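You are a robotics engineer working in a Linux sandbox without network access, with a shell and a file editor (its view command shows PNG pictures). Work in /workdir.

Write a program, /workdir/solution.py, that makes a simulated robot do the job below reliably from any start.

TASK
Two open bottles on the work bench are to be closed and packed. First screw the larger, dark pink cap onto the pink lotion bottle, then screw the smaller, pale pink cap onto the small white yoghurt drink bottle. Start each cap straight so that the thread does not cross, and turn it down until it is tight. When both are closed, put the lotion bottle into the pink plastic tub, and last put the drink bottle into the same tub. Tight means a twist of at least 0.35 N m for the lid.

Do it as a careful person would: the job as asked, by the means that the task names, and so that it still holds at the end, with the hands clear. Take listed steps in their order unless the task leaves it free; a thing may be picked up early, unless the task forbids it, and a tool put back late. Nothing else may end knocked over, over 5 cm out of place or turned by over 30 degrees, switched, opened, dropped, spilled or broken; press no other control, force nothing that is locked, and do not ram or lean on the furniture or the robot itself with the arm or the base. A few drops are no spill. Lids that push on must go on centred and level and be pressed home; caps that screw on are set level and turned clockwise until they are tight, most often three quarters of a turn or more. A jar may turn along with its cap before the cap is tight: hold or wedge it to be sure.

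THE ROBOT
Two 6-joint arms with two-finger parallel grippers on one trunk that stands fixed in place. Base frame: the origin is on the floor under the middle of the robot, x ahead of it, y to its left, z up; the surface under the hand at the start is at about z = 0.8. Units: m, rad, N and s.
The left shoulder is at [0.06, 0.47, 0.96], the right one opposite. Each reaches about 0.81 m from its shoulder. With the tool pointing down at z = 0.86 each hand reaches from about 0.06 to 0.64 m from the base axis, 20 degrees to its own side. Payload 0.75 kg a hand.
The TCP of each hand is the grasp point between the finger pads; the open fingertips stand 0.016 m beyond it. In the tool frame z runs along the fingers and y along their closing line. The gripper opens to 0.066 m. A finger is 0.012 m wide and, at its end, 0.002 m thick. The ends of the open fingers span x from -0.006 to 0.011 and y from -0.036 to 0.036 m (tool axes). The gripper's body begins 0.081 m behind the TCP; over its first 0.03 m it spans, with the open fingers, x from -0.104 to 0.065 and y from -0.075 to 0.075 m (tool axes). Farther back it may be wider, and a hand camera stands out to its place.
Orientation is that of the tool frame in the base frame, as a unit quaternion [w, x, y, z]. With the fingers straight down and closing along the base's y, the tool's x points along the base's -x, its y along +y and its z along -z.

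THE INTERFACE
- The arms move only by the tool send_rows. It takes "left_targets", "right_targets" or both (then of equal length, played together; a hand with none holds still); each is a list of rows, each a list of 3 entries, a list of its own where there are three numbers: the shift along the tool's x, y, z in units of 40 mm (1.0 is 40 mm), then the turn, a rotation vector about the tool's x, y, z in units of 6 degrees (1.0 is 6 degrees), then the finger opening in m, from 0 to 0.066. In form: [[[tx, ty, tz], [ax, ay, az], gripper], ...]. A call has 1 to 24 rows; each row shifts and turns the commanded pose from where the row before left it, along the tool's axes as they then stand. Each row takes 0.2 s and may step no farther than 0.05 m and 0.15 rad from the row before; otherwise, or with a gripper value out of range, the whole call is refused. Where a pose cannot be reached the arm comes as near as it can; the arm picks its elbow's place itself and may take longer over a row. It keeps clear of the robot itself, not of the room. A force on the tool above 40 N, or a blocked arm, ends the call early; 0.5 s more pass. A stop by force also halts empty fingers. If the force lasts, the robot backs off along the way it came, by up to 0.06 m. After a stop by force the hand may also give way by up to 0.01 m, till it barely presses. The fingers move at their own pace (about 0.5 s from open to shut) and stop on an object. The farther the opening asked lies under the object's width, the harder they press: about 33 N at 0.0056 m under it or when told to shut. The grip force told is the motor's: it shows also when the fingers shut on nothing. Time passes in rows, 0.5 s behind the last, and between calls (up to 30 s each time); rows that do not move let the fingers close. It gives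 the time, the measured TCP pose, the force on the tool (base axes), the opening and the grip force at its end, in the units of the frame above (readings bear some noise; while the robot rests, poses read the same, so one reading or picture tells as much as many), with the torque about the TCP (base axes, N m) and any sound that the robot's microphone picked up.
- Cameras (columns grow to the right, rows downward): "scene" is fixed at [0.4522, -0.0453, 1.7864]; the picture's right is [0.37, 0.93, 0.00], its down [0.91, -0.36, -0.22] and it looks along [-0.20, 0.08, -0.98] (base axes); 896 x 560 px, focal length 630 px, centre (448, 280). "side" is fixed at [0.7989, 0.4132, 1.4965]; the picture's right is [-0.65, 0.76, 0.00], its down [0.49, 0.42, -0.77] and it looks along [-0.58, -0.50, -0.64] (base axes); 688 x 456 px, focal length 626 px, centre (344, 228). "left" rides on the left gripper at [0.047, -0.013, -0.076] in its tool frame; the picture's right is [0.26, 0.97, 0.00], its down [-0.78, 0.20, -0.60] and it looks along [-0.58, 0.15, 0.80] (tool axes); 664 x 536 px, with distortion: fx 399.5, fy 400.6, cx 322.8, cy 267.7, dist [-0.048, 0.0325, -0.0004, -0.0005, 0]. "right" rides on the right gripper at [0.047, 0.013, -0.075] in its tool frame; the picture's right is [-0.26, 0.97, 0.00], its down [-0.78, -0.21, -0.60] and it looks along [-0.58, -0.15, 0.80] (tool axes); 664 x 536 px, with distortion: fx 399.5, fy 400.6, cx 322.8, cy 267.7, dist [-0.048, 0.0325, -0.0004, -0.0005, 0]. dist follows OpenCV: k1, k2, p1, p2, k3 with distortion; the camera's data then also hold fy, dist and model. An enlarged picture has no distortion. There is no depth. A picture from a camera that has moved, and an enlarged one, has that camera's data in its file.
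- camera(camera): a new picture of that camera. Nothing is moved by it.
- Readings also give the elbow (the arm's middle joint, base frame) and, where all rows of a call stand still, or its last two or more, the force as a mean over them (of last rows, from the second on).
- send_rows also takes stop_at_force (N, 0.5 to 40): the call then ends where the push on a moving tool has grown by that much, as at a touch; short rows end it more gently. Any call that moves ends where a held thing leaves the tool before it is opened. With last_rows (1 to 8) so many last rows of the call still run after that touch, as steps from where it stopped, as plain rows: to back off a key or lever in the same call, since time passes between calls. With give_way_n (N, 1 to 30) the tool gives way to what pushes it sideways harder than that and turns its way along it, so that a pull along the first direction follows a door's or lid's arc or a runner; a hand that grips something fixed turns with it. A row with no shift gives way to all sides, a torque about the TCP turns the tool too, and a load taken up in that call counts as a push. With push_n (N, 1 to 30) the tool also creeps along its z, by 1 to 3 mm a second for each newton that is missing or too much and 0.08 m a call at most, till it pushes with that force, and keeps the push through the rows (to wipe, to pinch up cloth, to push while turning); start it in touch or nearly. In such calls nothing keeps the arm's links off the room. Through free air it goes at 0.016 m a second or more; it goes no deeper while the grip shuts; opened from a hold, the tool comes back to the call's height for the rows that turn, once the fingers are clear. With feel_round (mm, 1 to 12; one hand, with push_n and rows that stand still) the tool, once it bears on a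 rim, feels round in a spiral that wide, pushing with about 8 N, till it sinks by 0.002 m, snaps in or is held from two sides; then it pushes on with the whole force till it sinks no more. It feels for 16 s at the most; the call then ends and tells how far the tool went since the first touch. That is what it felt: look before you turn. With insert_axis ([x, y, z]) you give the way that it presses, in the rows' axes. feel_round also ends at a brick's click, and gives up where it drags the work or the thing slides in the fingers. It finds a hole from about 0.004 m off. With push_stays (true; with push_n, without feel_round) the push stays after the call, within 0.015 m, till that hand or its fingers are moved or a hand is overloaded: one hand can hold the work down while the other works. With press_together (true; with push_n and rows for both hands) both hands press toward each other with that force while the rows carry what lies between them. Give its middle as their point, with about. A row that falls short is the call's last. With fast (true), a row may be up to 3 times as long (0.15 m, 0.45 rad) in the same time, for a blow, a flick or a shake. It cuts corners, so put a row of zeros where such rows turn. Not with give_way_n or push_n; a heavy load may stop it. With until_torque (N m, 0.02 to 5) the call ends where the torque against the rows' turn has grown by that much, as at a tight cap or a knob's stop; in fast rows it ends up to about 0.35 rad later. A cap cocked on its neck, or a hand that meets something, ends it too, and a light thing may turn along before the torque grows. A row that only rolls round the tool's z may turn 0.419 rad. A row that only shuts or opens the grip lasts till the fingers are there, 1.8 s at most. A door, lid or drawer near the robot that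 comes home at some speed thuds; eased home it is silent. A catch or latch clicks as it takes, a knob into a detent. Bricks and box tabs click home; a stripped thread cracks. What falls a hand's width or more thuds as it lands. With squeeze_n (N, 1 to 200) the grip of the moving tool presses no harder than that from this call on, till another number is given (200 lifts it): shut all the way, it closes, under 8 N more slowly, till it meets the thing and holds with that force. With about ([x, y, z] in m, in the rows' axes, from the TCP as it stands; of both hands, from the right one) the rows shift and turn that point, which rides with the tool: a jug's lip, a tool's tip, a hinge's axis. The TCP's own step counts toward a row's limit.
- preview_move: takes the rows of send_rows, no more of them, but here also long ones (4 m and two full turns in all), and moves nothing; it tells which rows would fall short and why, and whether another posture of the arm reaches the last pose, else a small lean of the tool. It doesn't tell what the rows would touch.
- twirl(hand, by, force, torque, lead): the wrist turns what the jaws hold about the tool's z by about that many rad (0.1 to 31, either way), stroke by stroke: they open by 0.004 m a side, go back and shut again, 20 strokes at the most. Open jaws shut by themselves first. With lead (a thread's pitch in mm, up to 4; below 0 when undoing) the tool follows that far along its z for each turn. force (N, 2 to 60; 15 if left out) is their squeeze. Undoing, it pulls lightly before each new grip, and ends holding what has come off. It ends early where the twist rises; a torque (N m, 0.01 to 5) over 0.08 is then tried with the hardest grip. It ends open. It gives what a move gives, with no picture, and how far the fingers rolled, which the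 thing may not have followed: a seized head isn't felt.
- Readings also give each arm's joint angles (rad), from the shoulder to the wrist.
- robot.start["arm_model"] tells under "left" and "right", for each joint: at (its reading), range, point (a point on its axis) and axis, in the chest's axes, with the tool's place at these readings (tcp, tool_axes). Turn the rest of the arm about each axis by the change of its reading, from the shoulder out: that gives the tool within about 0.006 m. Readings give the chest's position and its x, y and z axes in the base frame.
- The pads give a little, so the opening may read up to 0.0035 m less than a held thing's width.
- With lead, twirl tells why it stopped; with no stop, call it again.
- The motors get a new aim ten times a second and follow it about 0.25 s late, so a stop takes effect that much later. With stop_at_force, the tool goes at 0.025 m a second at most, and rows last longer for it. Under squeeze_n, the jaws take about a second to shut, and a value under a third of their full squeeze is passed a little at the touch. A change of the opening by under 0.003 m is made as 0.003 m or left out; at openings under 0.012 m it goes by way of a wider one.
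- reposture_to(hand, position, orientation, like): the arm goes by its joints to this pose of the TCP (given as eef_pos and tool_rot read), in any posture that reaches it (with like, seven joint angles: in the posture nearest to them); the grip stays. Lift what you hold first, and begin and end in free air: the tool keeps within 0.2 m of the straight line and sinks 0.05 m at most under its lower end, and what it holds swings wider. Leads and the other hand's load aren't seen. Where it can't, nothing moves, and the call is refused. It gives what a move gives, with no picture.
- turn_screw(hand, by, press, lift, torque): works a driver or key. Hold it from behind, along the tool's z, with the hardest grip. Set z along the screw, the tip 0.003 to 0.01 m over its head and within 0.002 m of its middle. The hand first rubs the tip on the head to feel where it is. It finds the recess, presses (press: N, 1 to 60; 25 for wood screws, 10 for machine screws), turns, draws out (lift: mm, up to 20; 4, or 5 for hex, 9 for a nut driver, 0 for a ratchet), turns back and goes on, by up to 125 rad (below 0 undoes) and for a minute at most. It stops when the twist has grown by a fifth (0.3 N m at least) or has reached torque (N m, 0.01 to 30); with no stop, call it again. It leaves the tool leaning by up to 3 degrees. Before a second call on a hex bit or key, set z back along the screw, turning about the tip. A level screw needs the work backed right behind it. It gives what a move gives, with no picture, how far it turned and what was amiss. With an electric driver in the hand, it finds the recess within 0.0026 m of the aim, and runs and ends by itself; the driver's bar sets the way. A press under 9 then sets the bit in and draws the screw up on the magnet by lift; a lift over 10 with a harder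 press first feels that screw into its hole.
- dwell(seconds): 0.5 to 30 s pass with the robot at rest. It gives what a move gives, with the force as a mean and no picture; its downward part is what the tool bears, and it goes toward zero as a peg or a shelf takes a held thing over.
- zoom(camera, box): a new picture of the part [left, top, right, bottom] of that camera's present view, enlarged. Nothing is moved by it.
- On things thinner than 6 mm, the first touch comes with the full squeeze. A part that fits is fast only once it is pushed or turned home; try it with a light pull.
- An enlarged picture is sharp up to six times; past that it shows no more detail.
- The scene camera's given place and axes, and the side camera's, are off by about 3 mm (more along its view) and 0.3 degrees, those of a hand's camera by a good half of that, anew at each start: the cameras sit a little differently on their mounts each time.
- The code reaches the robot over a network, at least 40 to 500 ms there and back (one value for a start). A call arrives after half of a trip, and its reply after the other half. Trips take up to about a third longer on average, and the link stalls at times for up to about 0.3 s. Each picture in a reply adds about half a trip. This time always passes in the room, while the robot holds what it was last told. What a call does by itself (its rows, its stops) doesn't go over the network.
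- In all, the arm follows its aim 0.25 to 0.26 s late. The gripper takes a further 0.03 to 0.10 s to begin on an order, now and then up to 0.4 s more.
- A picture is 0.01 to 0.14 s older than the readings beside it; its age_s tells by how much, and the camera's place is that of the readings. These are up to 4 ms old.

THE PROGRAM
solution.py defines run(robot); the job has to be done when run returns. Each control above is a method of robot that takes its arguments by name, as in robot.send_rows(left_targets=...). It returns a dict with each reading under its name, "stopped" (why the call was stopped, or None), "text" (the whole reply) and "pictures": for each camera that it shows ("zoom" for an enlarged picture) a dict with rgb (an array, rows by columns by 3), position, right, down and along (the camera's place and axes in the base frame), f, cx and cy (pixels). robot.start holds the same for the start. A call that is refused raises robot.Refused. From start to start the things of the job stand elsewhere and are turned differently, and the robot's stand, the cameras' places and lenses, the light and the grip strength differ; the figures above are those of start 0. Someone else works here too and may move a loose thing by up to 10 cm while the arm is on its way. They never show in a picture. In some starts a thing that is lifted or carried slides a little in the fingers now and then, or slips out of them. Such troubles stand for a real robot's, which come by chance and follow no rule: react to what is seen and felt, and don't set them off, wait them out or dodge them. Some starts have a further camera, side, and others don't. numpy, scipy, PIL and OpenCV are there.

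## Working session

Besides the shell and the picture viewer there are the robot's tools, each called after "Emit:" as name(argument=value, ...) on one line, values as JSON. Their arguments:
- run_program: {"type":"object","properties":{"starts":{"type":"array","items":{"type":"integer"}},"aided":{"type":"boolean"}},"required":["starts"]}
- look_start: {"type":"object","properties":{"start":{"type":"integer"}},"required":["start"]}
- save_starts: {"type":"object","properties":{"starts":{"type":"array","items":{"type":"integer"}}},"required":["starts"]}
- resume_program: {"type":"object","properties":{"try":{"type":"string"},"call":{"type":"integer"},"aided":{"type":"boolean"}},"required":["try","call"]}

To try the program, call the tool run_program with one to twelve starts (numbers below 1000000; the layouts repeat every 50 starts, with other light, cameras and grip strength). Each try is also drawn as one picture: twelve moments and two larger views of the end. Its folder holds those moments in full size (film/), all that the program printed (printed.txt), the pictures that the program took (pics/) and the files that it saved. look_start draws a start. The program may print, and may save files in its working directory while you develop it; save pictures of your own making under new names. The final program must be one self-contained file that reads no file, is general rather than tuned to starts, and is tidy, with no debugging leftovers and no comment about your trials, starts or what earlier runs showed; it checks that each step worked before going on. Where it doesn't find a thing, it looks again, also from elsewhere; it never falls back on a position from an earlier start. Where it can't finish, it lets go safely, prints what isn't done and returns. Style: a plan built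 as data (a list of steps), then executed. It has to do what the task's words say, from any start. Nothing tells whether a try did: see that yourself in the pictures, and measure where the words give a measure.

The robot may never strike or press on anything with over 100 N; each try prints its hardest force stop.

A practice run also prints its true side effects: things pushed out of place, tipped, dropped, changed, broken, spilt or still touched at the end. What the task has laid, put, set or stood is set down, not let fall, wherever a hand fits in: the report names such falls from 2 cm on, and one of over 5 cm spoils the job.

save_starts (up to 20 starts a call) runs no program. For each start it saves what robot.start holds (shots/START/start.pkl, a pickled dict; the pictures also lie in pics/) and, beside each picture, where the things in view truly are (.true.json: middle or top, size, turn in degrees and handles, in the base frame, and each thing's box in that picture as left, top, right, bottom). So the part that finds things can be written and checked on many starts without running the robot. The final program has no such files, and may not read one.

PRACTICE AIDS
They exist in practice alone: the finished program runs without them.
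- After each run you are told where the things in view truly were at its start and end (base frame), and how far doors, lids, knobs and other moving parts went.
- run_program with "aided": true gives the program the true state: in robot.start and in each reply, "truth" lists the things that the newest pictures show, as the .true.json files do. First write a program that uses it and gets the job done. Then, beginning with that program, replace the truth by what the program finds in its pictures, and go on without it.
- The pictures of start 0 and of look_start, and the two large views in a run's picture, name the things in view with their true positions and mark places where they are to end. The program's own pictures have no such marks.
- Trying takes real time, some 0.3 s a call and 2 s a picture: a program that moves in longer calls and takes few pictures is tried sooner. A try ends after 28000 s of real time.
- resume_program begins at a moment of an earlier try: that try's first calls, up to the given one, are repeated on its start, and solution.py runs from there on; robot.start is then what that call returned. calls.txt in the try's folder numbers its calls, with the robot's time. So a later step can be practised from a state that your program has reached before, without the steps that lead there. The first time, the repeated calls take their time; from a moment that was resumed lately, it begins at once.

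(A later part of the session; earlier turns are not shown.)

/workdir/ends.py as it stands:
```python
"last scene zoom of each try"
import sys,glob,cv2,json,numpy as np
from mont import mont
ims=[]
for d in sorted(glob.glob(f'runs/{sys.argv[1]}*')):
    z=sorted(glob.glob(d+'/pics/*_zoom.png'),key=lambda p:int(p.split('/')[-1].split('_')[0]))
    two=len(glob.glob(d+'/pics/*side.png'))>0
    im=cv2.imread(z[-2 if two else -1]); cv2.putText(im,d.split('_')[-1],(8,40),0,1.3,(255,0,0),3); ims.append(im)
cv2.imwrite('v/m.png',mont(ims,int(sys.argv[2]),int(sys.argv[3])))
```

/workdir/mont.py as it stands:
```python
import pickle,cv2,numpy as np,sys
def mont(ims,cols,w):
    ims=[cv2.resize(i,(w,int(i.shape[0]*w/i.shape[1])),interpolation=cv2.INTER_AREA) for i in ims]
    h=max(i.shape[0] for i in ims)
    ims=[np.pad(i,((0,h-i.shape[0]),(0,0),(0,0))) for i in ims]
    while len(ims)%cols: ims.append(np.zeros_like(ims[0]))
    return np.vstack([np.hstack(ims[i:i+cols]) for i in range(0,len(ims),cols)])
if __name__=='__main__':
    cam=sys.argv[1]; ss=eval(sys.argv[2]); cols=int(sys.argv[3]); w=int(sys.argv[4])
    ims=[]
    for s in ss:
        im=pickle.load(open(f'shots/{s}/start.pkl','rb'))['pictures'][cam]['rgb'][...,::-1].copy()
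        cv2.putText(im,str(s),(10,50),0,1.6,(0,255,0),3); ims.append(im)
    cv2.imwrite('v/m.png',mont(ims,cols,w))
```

Emit:
run_program(starts=[152,255,165,372,173,480,181,150,551,153,654,156])

```text
start 152: the program ran to its end; ended at 566 s after 428 calls; force stops 0; side effects: none; picture: runs/062_start152/film.png
truly, at the start (base frame, m): lotion bottle middle [0.458, 0.104, 0.858], turned -70.0 degrees; yoghurt drink middle [0.392, -0.037, 0.851], turned -158.0 degrees; pink strainer tub top [0.63, -0.002, 0.804], turned -91.0 degrees; lid middle [0.35, 0.23, 0.81], turned -90.0 degrees; lid middle [0.35, -0.15, 0.805], turned -90.0 degrees; stiff noodle dough bar middle [0.55, 0.36, 0.821], turned -86.0 degrees
truly, at the end (base frame, m): lotion bottle middle [0.632, 0.032, 0.862], turned -83.0 degrees; yoghurt drink middle [0.629, -0.038, 0.855], turned 162.0 degrees; pink strainer tub top [0.629, -0.005, 0.804], turned -94.0 degrees; sauce dish middle [0.37, -0.6, 0.812], turned -90.0 degrees; takeaway cup middle [0.58, -0.44, 0.848], turned -90.0 degrees; stiff noodle dough bar middle [0.55, 0.36, 0.821], turned -86.0 degrees
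truly, parts that move: tea spoon drawer slides from 0 (shut) to 328 (open) mm: 0 at the start, 0 to 0 on the way, 0 at the end; cake press lever turns from 0 (shut) to 44 (open) degrees: -0 at the start, -0 to -0 on the way, -0 at the end; pastry tool drawer slides from 0 (shut) to 328 (open) mm: 0 at the start, 0 to 0 on the way, 0 at the end; cup sealer power switch turns from -10 (shut) to 10 (open) degrees: -10 at the start, -10 to -10 on the way, -10 at the end; sesame mill drawer slides from 0 (shut) to 74 (open) mm: 0 at the start, 0 to 0 on the way, 0 at the end; cup sealer lever turns from 0 (shut) to 44 (open) degrees: -0 at the start, -0 to -0 on the way, -0 at the end; sesame mill crank turns from 0 (shut) to 360 (open) degrees: -0 at the start, -0 to -0 on the way, -0 at the end
Both bottles are closed and in the tub.

start 255: the program ran to its end; ended at 631 s after 387 calls; force stops 0; side effects: none; picture: runs/062_start255/film.png
truly, at the start (base frame, m): lotion bottle middle [0.374, -0.032, 0.858], turned -9.0 degrees; yoghurt drink middle [0.292, -0.05, 0.851], turned -9.0 degrees; pink strainer tub top [0.618, -0.02, 0.804], turned -174.0 degrees; lid middle [0.3, 0.18, 0.81], turned -90.0 degrees; lid middle [0.3, -0.2, 0.805], turned -90.0 degrees; stiff noodle dough bar middle [0.5, 0.31, 0.821], turned -86.0 degrees
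truly, at the end (base frame, m): lotion bottle middle [0.667, -0.005, 0.862], turned -55.0 degrees; yoghurt drink middle [0.602, -0.028, 0.855], turned -67.0 degrees; takeaway cup middle [0.53, -0.49, 0.848], turned -90.0 degrees; stiff noodle dough bar middle [0.5, 0.31, 0.821], turned -86.0 degrees; noodle press crank middle [0.67, 0.463, 0.915], turned to 0.0 degrees (shut 0.0, open 360.0); sauce dish middle [0.32, -0.65, 0.812], turned -90.0 degrees
truly, parts that move: noodle press crank turns from 0 (shut) to 360 (open) degrees: 0 at the start, 0 to 0 on the way, 0 at the end; cake press lever turns from 0 (shut) to 44 (open) degrees: -0 at the start, -0 to -0 on the way, -0 at the end; cup sealer power switch turns from -10 (shut) to 10 (open) degrees: -10 at the start, -10 to -10 on the way, -10 at the end; cup sealer lever turns from 0 (shut) to 44 (open) degrees: -0 at the start, -0 to -0 on the way, -0 at the end; sesame mill drawer slides from 0 (shut) to 74 (open) mm: 0 at the start, 0 to 0 on the way, 0 at the end; sesame mill crank turns from 0 (shut) to 360 (open) degrees: -0 at the start, -0 to -0 on the way, -0 at the end
Could not put the drink bottle into the tub: the tub is not where it should be.
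Both bottles are closed and in the tub.

start 165: the program ran to its end; ended at 616 s after 371 calls; force stops 0; side effects: none; picture: runs/062_start165/film.png
truly, at the start (base frame, m): lotion bottle middle [0.258, 0.067, 0.858], turned 59.0 degrees; yoghurt drink middle [0.392, -0.025, 0.851], turned -19.0 degrees; pink strainer tub top [0.615, -0.004, 0.804], turned 92.0 degrees; lid middle [0.3, -0.15, 0.805], turned -90.0 degrees; lid middle [0.3, 0.23, 0.81], turned -90.0 degrees; pink strainer tub middle [0.615, -0.004, 0.876], turned 92.0 degrees
truly, at the end (base frame, m): lotion bottle middle [0.626, -0.03, 0.862], turned -9.0 degrees; yoghurt drink middle [0.616, 0.03, 0.855], turned -9.0 degrees; pink strainer tub top [0.614, 0.0, 0.804], turned 92.0 degrees; takeaway cup middle [0.53, -0.44, 0.848], turned -90.0 degrees; stiff noodle dough bar middle [0.5, 0.36, 0.821], turned -86.0 degrees; sauce dish middle [0.32, -0.6, 0.812], turned -90.0 degrees; noodle press crank middle [0.67, 0.513, 0.915], turned to 0.0 degrees (shut 0.0, open 360.0); stiff noodle dough bar middle [0.555, 0.36, 0.821], turned -91.0 degrees
truly, parts that move: pastry tool drawer slides from 0 (shut) to 328 (open) mm: 0 at the start, 0 to 0 on the way, 0 at the end; cake press lever turns from 0 (shut) to 44 (open) degrees: -0 at the start, -0 to -0 on the way, -0 at the end; noodle press crank turns from 0 (shut) to 360 (open) degrees: 0 at the start, 0 to 0 on the way, 0 at the end; cup sealer power switch turns from -10 (shut) to 10 (open) degrees: -10 at the start, -10 to -10 on the way, -10 at the end; cup sealer lever turns from 0 (shut) to 44 (open) degrees: -0 at the start, -0 to -0 on the way, -0 at the end; sesame mill drawer slides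 from 0 (shut) to 74 (open) mm: 0 at the start, 0 to 0 on the way, 0 at the end; sesame mill crank turns from 0 (shut) to 360 (open) degrees: -0 at the start, -0 to -0 on the way, -0 at the end; kitchen scale tare button slides from 0 (shut) to 2 (open) mm: -0 at the start, -0 to -0 on the way, -0 at the end
Both bottles are closed and in the tub.

start 372: the program ran to its end; ended at 472 s after 363 calls; force stops 0; side effects: none; picture: runs/062_start372/film.png
truly, at the start (base frame, m): lotion bottle middle [0.49, 0.046, 0.858], turned -9.0 degrees; yoghurt drink middle [0.393, -0.058, 0.851], turned -26.0 degrees; lid middle [0.35, 0.18, 0.81], turned -90.0 degrees; lid middle [0.35, -0.2, 0.805], turned -90.0 degrees
truly, at the end (base frame, m): lotion bottle middle [0.679, -0.047, 0.862], turned -34.0 degrees; yoghurt drink middle [0.632, -0.061, 0.855], turned -65.0 degrees; takeaway cup middle [0.58, -0.49, 0.848], turned -90.0 degrees; sauce dish middle [0.37, -0.65, 0.812], turned -90.0 degrees
truly, parts that move: cake press lever turns from 0 (shut) to 44 (open) degrees: -0 at the start, -0 to -0 on the way, -0 at the end; tea spoon drawer slides from 0 (shut) to 328 (open) mm: 0 at the start, 0 to 0 on the way, 0 at the end; pastry tool drawer slides from 0 (shut) to 328 (open) mm: 0 at the start, 0 to 0 on the way, 0 at the end; cup sealer power switch turns from -10 (shut) to 10 (open) degrees: -10 at the start, -10 to -10 on the way, -10 at the end; sesame mill drawer slides from 0 (shut) to 74 (open) mm: 0 at the start, 0 to 0 on the way, 0 at the end; sesame mill crank turns from 0 (shut) to 360 (open) degrees: -0 at the start, -0 to -0 on the way, -0 at the end; noodle press crank turns from 0 (shut) to 360 (open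) degrees: 0 at the start, 0 to 0 on the way, 0 at the end; cup sealer lever turns from 0 (shut) to 44 (open) degrees: -0 at the start, -0 to -0 on the way, -0 at the end
Both bottles are closed and in the tub.

start 173: the program ran to its end; ended at 584 s after 410 calls; force stops 0; side effects: none; picture: runs/062_start173/film.png
truly, at the start (base frame, m): lotion bottle middle [0.474, 0.118, 0.858], turned 174.0 degrees; yoghurt drink middle [0.453, -0.164, 0.851], turned -162.0 degrees; pink strainer tub top [0.666, -0.094, 0.804], turned 175.0 degrees; lid middle [0.35, 0.13, 0.81], turned -90.0 degrees; lid middle [0.35, -0.25, 0.805], turned -90.0 degrees; stiff noodle dough bar middle [0.55, 0.26, 0.821], turned -86.0 degrees
truly, at the end (base frame, m): lotion bottle middle [0.705, -0.097, 0.862], turned 138.0 degrees; yoghurt drink middle [0.637, -0.085, 0.855], turned 131.0 degrees
truly, parts that move: pastry tool drawer slides from 0 (shut) to 328 (open) mm: 0 at the start, 0 to 0 on the way, 0 at the end; noodle press crank turns from 0 (shut) to 360 (open) degrees: 0 at the start, 0 to 0 on the way, 0 at the end; cake press lever turns from 0 (shut) to 44 (open) degrees: -0 at the start, -0 to -0 on the way, -0 at the end; tea spoon drawer slides from 0 (shut) to 328 (open) mm: 0 at the start, 0 to 0 on the way, 0 at the end; cup sealer power switch turns from -10 (shut) to 10 (open) degrees: -10 at the start, -10 to -10 on the way, -10 at the end; cup sealer lever turns from 0 (shut) to 44 (open) degrees: -0 at the start, -0 to -0 on the way, -0 at the end; sesame mill drawer slides from 0 (shut) to 74 (open) mm: 0 at the start, 0 to 0 on the way, 0 at the end; sesame mill crank turns from 0 (shut) to 360 (open) degrees: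 -0 at the start, -0 to -0 on the way, -0 at the end
Could not put the lotion bottle into the tub: the lotion bottle has slipped out of the right hand.
Both bottles are closed and in the tub.

start 480: the program ran to its end; ended at 617 s after 402 calls; force stops 0; side effects: none; picture: runs/062_start480/film.png
truly, at the start (base frame, m): lotion bottle middle [0.424, 0.209, 0.858], turned -131.0 degrees; yoghurt drink middle [0.447, -0.085, 0.851], turned -74.0 degrees; pink strainer tub top [0.625, 0.029, 0.804], turned 1.0 degrees; lid middle [0.35, -0.15, 0.805], turned -90.0 degrees; lid middle [0.35, 0.23, 0.81], turned -90.0 degrees
truly, at the end (base frame, m): lotion bottle middle [0.659, 0.02, 0.862], turned -139.0 degrees; yoghurt drink middle [0.601, 0.016, 0.855], turned -51.0 degrees; sauce dish middle [0.37, -0.6, 0.812], turned -90.0 degrees; takeaway cup middle [0.58, -0.44, 0.848], turned -90.0 degrees
truly, parts that move: pastry tool drawer slides from 0 (shut) to 328 (open) mm: 0 at the start, 0 to 0 on the way, 0 at the end; cake press lever turns from 0 (shut) to 44 (open) degrees: -0 at the start, -0 to -0 on the way, -0 at the end; tea spoon drawer slides from 0 (shut) to 328 (open) mm: 0 at the start, 0 to 0 on the way, 0 at the end; noodle press crank turns from 0 (shut) to 360 (open) degrees: 0 at the start, 0 to 0 on the way, 0 at the end; cup sealer power switch turns from -10 (shut) to 10 (open) degrees: -10 at the start, -10 to -10 on the way, -10 at the end; cup sealer lever turns from 0 (shut) to 44 (open) degrees: -0 at the start, -0 to -0 on the way, -0 at the end; sesame mill crank turns from 0 (shut) to 360 (open) degrees: -0 at the start, -0 to -0 on the way, -0 at the end; sesame mill drawer slides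 from 0 (shut) to 74 (open) mm: 0 at the start, 0 to 0 on the way, 0 at the end
Both bottles are closed and in the tub.

start 181: the program ran to its end; ended at 543 s after 419 calls; force stops 0; side effects: none; picture: runs/062_start181/film.png
truly, at the start (base frame, m): lotion bottle middle [0.444, 0.039, 0.858], turned 161.0 degrees; yoghurt drink middle [0.363, 0.008, 0.851], turned 52.0 degrees; pink strainer tub top [0.61, -0.026, 0.804], turned 172.0 degrees; lid middle [0.3, 0.18, 0.81], turned -90.0 degrees; lid middle [0.3, -0.2, 0.805], turned -90.0 degrees; pink strainer tub middle [0.61, -0.026, 0.876], turned 172.0 degrees; stiff noodle dough bar middle [0.5, 0.31, 0.821], turned -86.0 degrees
truly, at the end (base frame, m): lotion bottle middle [0.649, -0.02, 0.862], turned 140.0 degrees; yoghurt drink middle [0.598, -0.007, 0.855], turned 49.0 degrees; takeaway cup middle [0.53, -0.49, 0.848], turned -90.0 degrees; stiff noodle dough bar middle [0.5, 0.31, 0.821], turned -86.0 degrees; sauce dish middle [0.32, -0.65, 0.812], turned -90.0 degrees
truly, parts that move: noodle press crank turns from 0 (shut) to 360 (open) degrees: 0 at the start, 0 to 0 on the way, 0 at the end; cake press lever turns from 0 (shut) to 44 (open) degrees: -0 at the start, -0 to -0 on the way, -0 at the end; pastry tool drawer slides from 0 (shut) to 328 (open) mm: 0 at the start, 0 to 0 on the way, 0 at the end; cup sealer power switch turns from -10 (shut) to 10 (open) degrees: -10 at the start, -10 to -10 on the way, -10 at the end; sesame mill drawer slides from 0 (shut) to 74 (open) mm: 0 at the start, 0 to 0 on the way, 0 at the end; sesame mill crank turns from 0 (shut) to 360 (open) degrees: -0 at the start, -0 to -0 on the way, -0 at the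 end; cup sealer lever turns from 0 (shut) to 44 (open) degrees: -0 at the start, -0 to -0 on the way, -0 at the end
Could not put the drink bottle into the tub: the tub is not where it should be.
Both bottles are closed and in the tub.

start 150: the program ran to its end; ended at 511 s after 336 calls; force stops 0; side effects: none; picture: runs/062_start150/film.png
truly, at the start (base frame, m): lotion bottle middle [0.367, 0.138, 0.858], turned 14.0 degrees; yoghurt drink middle [0.375, -0.056, 0.851], turned 66.0 degrees; pink strainer tub top [0.534, -0.083, 0.804], turned 171.0 degrees; lid middle [0.3, 0.18, 0.81], turned -90.0 degrees; lid middle [0.3, -0.2, 0.805], turned -90.0 degrees; pink strainer tub middle [0.534, -0.083, 0.876], turned 171.0 degrees; stiff noodle dough bar middle [0.5, 0.31, 0.821], turned -86.0 degrees
truly, at the end (base frame, m): lotion bottle middle [0.564, -0.08, 0.862], turned 28.0 degrees; yoghurt drink middle [0.5, -0.073, 0.855], turned 96.0 degrees; pink strainer tub top [0.534, -0.083, 0.804], turned 171.0 degrees; takeaway cup middle [0.53, -0.49, 0.848], turned -90.0 degrees; stiff noodle dough bar middle [0.5, 0.31, 0.821], turned -86.0 degrees; sauce dish middle [0.32, -0.65, 0.812], turned -90.0 degrees
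truly, parts that move: noodle press crank turns from 0 (shut) to 360 (open) degrees: 0 at the start, 0 to 0 on the way, 0 at the end; cake press lever turns from 0 (shut) to 44 (open) degrees: -0 at the start, -0 to -0 on the way, -0 at the end; pastry tool drawer slides from 0 (shut) to 328 (open) mm: 0 at the start, 0 to 0 on the way, 0 at the end; noodle press roller turns from 0 (shut) to 360 (open) degrees: -0 at the start, -0 to -0 on the way, -0 at the end; cup sealer power switch turns from -10 (shut) to 10 (open) degrees: -10 at the start, -10 to -10 on the way, -10 at the end; cup sealer lever turns from 0 (shut) to 44 (open) degrees: -0 at the start, -0 to -0 on the way, -0 at the end; sesame mill drawer slides from 0 (shut) to 74 (open) mm: 0 at the start, 0 to 0 on the way, 0 at the end; sesame mill crank turns from 0 (shut) to 360 (open) degrees: -0 at the start, -0 to -0 on the way, -0 at the end
Both bottles are closed and in the tub.

start 551: the program ran to its end; ended at 491 s after 395 calls; force stops 0; side effects: none; picture: runs/062_start551/film.png
truly, at the start (base frame, m): lotion bottle middle [0.425, -0.037, 0.858], turned -82.0 degrees; yoghurt drink middle [0.428, -0.135, 0.851], turned 75.0 degrees; pink strainer tub top [0.538, -0.164, 0.804], turned -92.0 degrees; lid middle [0.3, -0.2, 0.805], turned -90.0 degrees; lid middle [0.3, 0.18, 0.81], turned -90.0 degrees; pink strainer tub middle [0.538, -0.164, 0.876], turned -92.0 degrees
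truly, at the end (base frame, m): lotion bottle middle [0.538, -0.122, 0.862], turned -122.0 degrees; yoghurt drink middle [0.538, -0.185, 0.855], turned 50.0 degrees; takeaway cup middle [0.53, -0.49, 0.848], turned -90.0 degrees; stiff noodle dough bar middle [0.5, 0.31, 0.821], turned -86.0 degrees; noodle press crank middle [0.67, 0.464, 0.915], turned to 0.0 degrees (shut 0.0, open 360.0)
truly, parts that move: noodle press crank turns from 0 (shut) to 360 (open) degrees: 0 at the start, 0 to 0 on the way, 0 at the end; cup sealer power switch turns from -10 (shut) to 10 (open) degrees: -10 at the start, -10 to -10 on the way, -10 at the end; cup sealer lever turns from 0 (shut) to 44 (open) degrees: -0 at the start, -0 to -0 on the way, -0 at the end; cake press lever turns from 0 (shut) to 44 (open) degrees: -0 at the start, -0 to -0 on the way, -0 at the end; sesame mill drawer slides from 0 (shut) to 74 (open) mm: 0 at the start, 0 to 0 on the way, 0 at the end; sesame mill crank turns from 0 (shut) to 360 (open) degrees: -0 at the start, -0 to -0 on the way, -0 at the end; noodle press roller turns from 0 (shut) to 360 (open) degrees: -0 at the start, -0 to -0 on the way, -0 at the end
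Both bottles are closed and in the tub.

start 153: the program ran to its end; ended at 497 s after 380 calls; force stops 0; side effects: none; picture: runs/062_start153/film.png
truly, at the start (base frame, m): lotion bottle middle [0.375, 0.085, 0.858], turned 104.0 degrees; yoghurt drink middle [0.301, -0.02, 0.851], turned 37.0 degrees; pink strainer tub top [0.532, -0.072, 0.804], turned -72.0 degrees; lid middle [0.3, 0.13, 0.81], turned -90.0 degrees; lid middle [0.3, -0.25, 0.805], turned -90.0 degrees; pink strainer tub middle [0.532, -0.072, 0.876], turned -72.0 degrees; stiff noodle dough bar middle [0.5, 0.26, 0.821], turned -86.0 degrees
truly, at the end (base frame, m): lotion bottle middle [0.534, -0.041, 0.862], turned 51.0 degrees; yoghurt drink middle [0.545, -0.105, 0.855], turned -10.0 degrees; pink strainer tub top [0.532, -0.072, 0.804], turned -72.0 degrees; takeaway cup middle [0.53, -0.54, 0.848], turned -90.0 degrees; noodle press crank middle [0.67, 0.413, 0.915], turned to 0.0 degrees (shut 0.0, open 360.0)
truly, parts that move: noodle press crank turns from 0 (shut) to 360 (open) degrees: 0 at the start, 0 to 0 on the way, 0 at the end; cake press lever turns from 0 (shut) to 44 (open) degrees: -0 at the start, -0 to -0 on the way, -0 at the end; cup sealer power switch turns from -10 (shut) to 10 (open) degrees: -10 at the start, -10 to -10 on the way, -10 at the end; noodle press roller turns from 0 (shut) to 360 (open) degrees: -0 at the start, -0 to -0 on the way, -0 at the end; cup sealer lever turns from 0 (shut) to 44 (open) degrees: -0 at the start, -0 to -0 on the way, -0 at the end; tea spoon drawer slides from 0 (shut) to 328 (open) mm: 0 at the start, 0 to 0 on the way, 0 at the end; sesame mill drawer slides from 0 (shut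) to 74 (open) mm: 0 at the start, 0 to 0 on the way, 0 at the end; sesame mill crank turns from 0 (shut) to 360 (open) degrees: -0 at the start, -0 to -0 on the way, -0 at the end
Both bottles are closed and in the tub.

start 654: the program ran to its end; ended at 476 s after 365 calls; force stops 0; side effects: none; picture: runs/062_start654/film.png
truly, at the start (base frame, m): lotion bottle middle [0.334, 0.104, 0.858], turned -180.0 degrees; yoghurt drink middle [0.378, -0.065, 0.851], turned -144.0 degrees; pink strainer tub top [0.598, -0.072, 0.804], turned 85.0 degrees; lid middle [0.35, -0.2, 0.805], turned -90.0 degrees; lid middle [0.35, 0.18, 0.81], turned -90.0 degrees; pink strainer tub middle [0.598, -0.072, 0.876], turned 85.0 degrees
truly, at the end (base frame, m): lotion bottle middle [0.612, -0.037, 0.862], turned 146.0 degrees; yoghurt drink middle [0.605, -0.098, 0.855], turned 163.0 degrees; pink strainer tub top [0.597, -0.069, 0.804], turned 85.0 degrees; takeaway cup middle [0.58, -0.49, 0.848], turned -90.0 degrees
truly, parts that move: pastry tool drawer slides from 0 (shut) to 328 (open) mm: 0 at the start, 0 to 0 on the way, 0 at the end; cake press lever turns from 0 (shut) to 44 (open) degrees: -0 at the start, -0 to -0 on the way, -0 at the end; tea spoon drawer slides from 0 (shut) to 328 (open) mm: 0 at the start, 0 to 0 on the way, 0 at the end; noodle press crank turns from 0 (shut) to 360 (open) degrees: 0 at the start, 0 to 0 on the way, 0 at the end; cup sealer lever turns from 0 (shut) to 44 (open) degrees: -0 at the start, -0 to -0 on the way, -0 at the end; cup sealer power switch turns from -10 (shut) to 10 (open) degrees: -10 at the start, -10 to -10 on the way, -10 at the end; sesame mill crank turns from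 0 (shut) to 360 (open) degrees: -0 at the start, -0 to -0 on the way, -0 at the end; sesame mill drawer slides from 0 (shut) to 74 (open) mm: 0 at the start, 0 to 0 on the way, 0 at the end
Could not put the drink bottle into the tub: the drink bottle has slipped out of the right hand.
Both bottles are closed and in the tub.

start 156: the program ran to its end; ended at 566 s after 411 calls; force stops 0; side effects: none; picture: runs/062_start156/film.png
truly, at the start (base frame, m): lotion bottle middle [0.425, 0.18, 0.858], turned -3.0 degrees; yoghurt drink middle [0.449, 0.091, 0.851], turned -142.0 degrees; pink strainer tub top [0.583, 0.034, 0.804], turned -92.0 degrees; lid middle [0.35, 0.23, 0.81], turned -90.0 degrees; sauce dish middle [0.37, -0.6, 0.812], turned -90.0 degrees; takeaway cup middle [0.58, -0.44, 0.848], turned -90.0 degrees; stiff noodle dough bar middle [0.55, 0.36, 0.821], turned -86.0 degrees
truly, at the end (base frame, m): lotion bottle middle [0.585, -0.002, 0.862], turned -14.0 degrees; yoghurt drink middle [0.588, 0.06, 0.855], turned -94.0 degrees; pink strainer tub top [0.579, 0.033, 0.804], turned -93.0 degrees; sauce dish middle [0.37, -0.6, 0.812], turned -90.0 degrees; takeaway cup middle [0.58, -0.44, 0.848], turned -90.0 degrees
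truly, parts that move: pastry tool drawer slides from 0 (shut) to 328 (open) mm: 0 at the start, 0 to 0 on the way, 0 at the end; tea spoon drawer slides from 0 (shut) to 328 (open) mm: 0 at the start, 0 to 0 on the way, 0 at the end; cake press lever turns from 0 (shut) to 44 (open) degrees: -0 at the start, -0 to -0 on the way, -0 at the end; cup sealer power switch turns from -10 (shut) to 10 (open) degrees: -10 at the start, -10 to -10 on the way, -10 at the end; sesame mill drawer slides from 0 (shut) to 74 (open) mm: 0 at the start, 0 to 0 on the way, 0 at the end; clip drawer slides from 0 (shut) to 328 (open) mm: 0 at the start, 0 to 0 on the way, 0 at the end; cup sealer lever turns from 0 (shut) to 44 (open) degrees: -0 at the start, -0 to -0 on the way, -0 at the end; sesame mill crank turns from 0 (shut) to 360 (open) degrees: -0 at the start, -0 to -0 on the way, -0 at the end
Both bottles are closed and in the tub.
```

```bash
cd /workdir; python3 ends.py 062 4 340; cp v/m.png v/ends.png; python3 - <<'E'
import glob,cv2
from mont import mont
ims=[]
for s in (255,181):
    d=f'runs/062_start{s}'
    z=sorted(glob.glob(d+'/pics/*_zoom.png'),key=lambda p:int(p.split('/')[-1].split('_')[0])); print([p.split('/')[-1] for p in z], len(glob.glob(d+'/pics/*side.png')))
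    print(''.join(l for l in open(d+'/calls.txt') if 'zoom' in l).replace('\n','; '))
    for p in z[-6:]:
        im=cv2.imread(p); cv2.putText(im,f"{s} {p.split('/')[-1][:3]}",(8,40),0,1.3,(255,0,0),3); ims.append(im)
cv2.imwrite('v/m.png',mont(ims,3,460))
E
```

```text
['006_zoom.png', '360_zoom.png', '361_zoom.png', '377_zoom.png', '378_zoom.png', '402_zoom.png', '403_zoom.png', '419_zoom.png', '420_zoom.png', '429_zoom.png'] 1
5 12.9 s zoom; 319 519.2 s zoom; 320 520.0 s zoom; 335 548.7 s zoom; 336 549.4 s zoom; 359 589.7 s zoom; 360 590.5 s zoom; 375 618.4 s zoom; 376 619.5 s zoom; 385 628.7 s zoom; 
['007_zoom.png', '395_zoom.png', '396_zoom.png', '412_zoom.png', '413_zoom.png', '435_zoom.png', '436_zoom.png', '452_zoom.png', '453_zoom.png', '462_zoom.png'] 1
5 12.0 s zoom; 353 455.5 s zoom; 354 456.0 s zoom; 369 479.1 s zoom; 370 479.5 s zoom; 391 508.9 s zoom; 392 509.4 s zoom; 407 533.4 s zoom; 408 534.2 s zoom; 417 540.8 s zoom; 
```

View /workdir/v/ends.png

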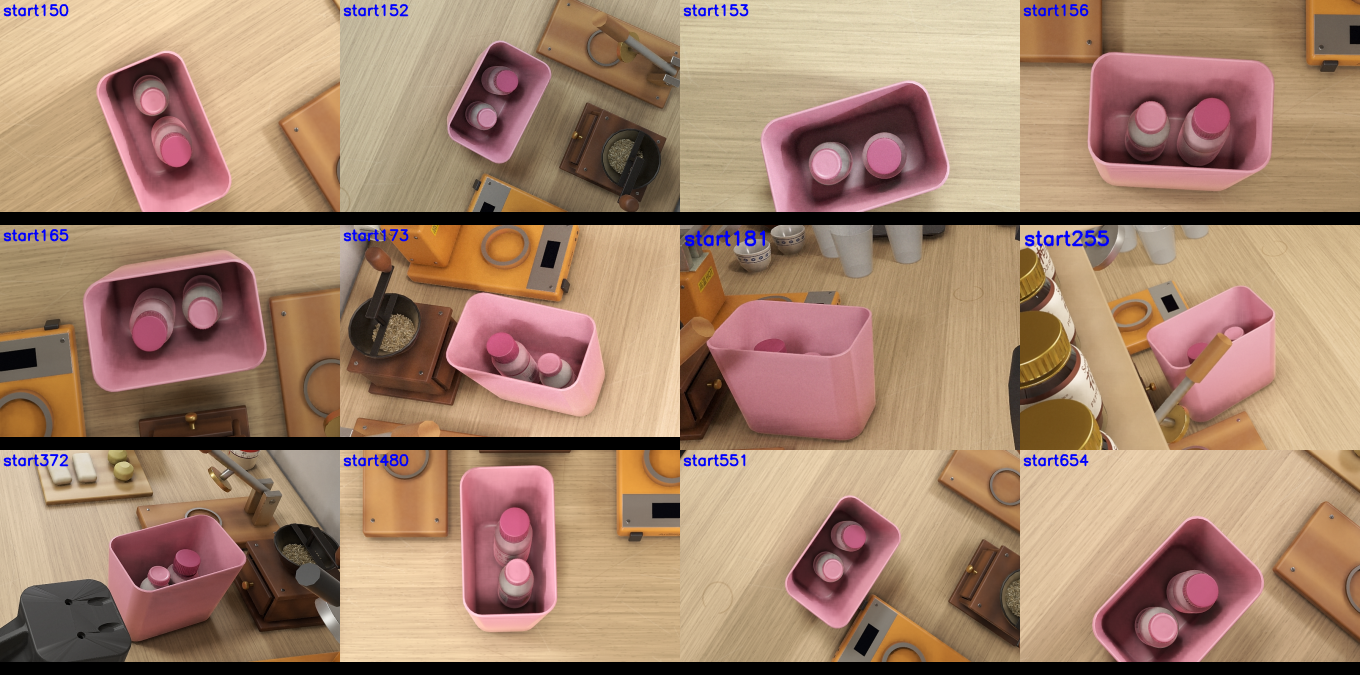

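View /workdir/v/m.png

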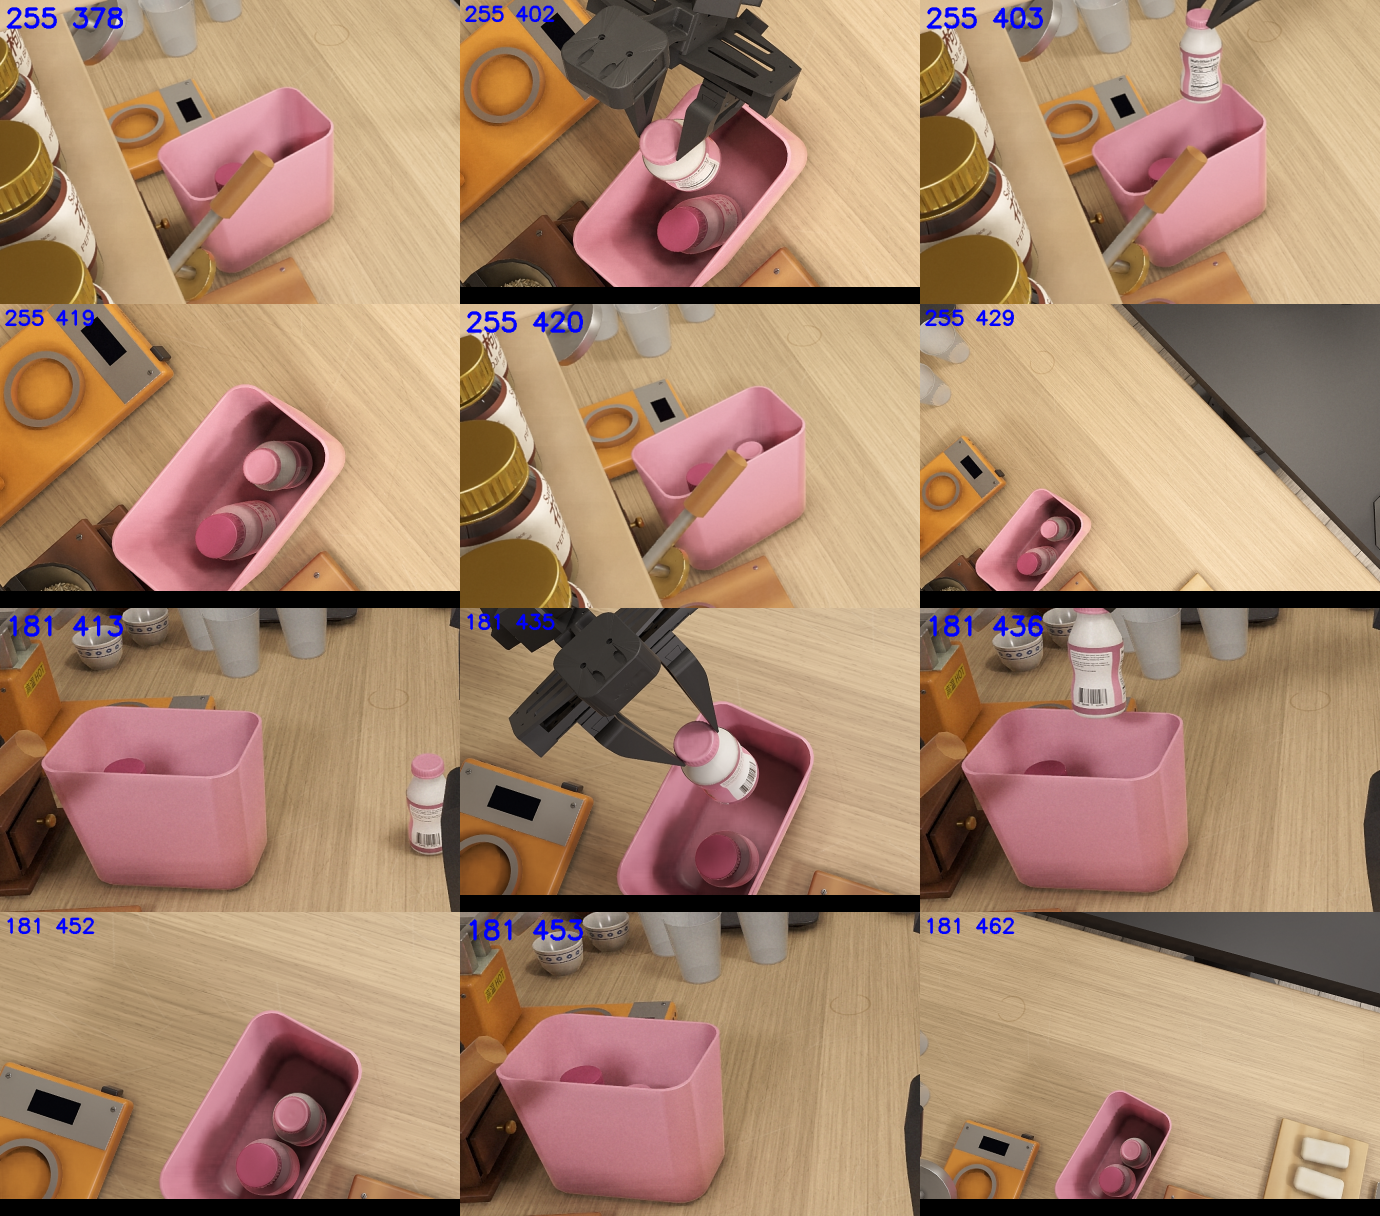

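```bash
cd /workdir && cmp solution.py old/final_060.py && echo same && python3 -m py_compile solution.py && wc -l solution.py && grep -nE "open\(|pickle|truth|imwrite|\.save\(|np\.load" solution.py | head
```

```text
same
2166 solution.py
```

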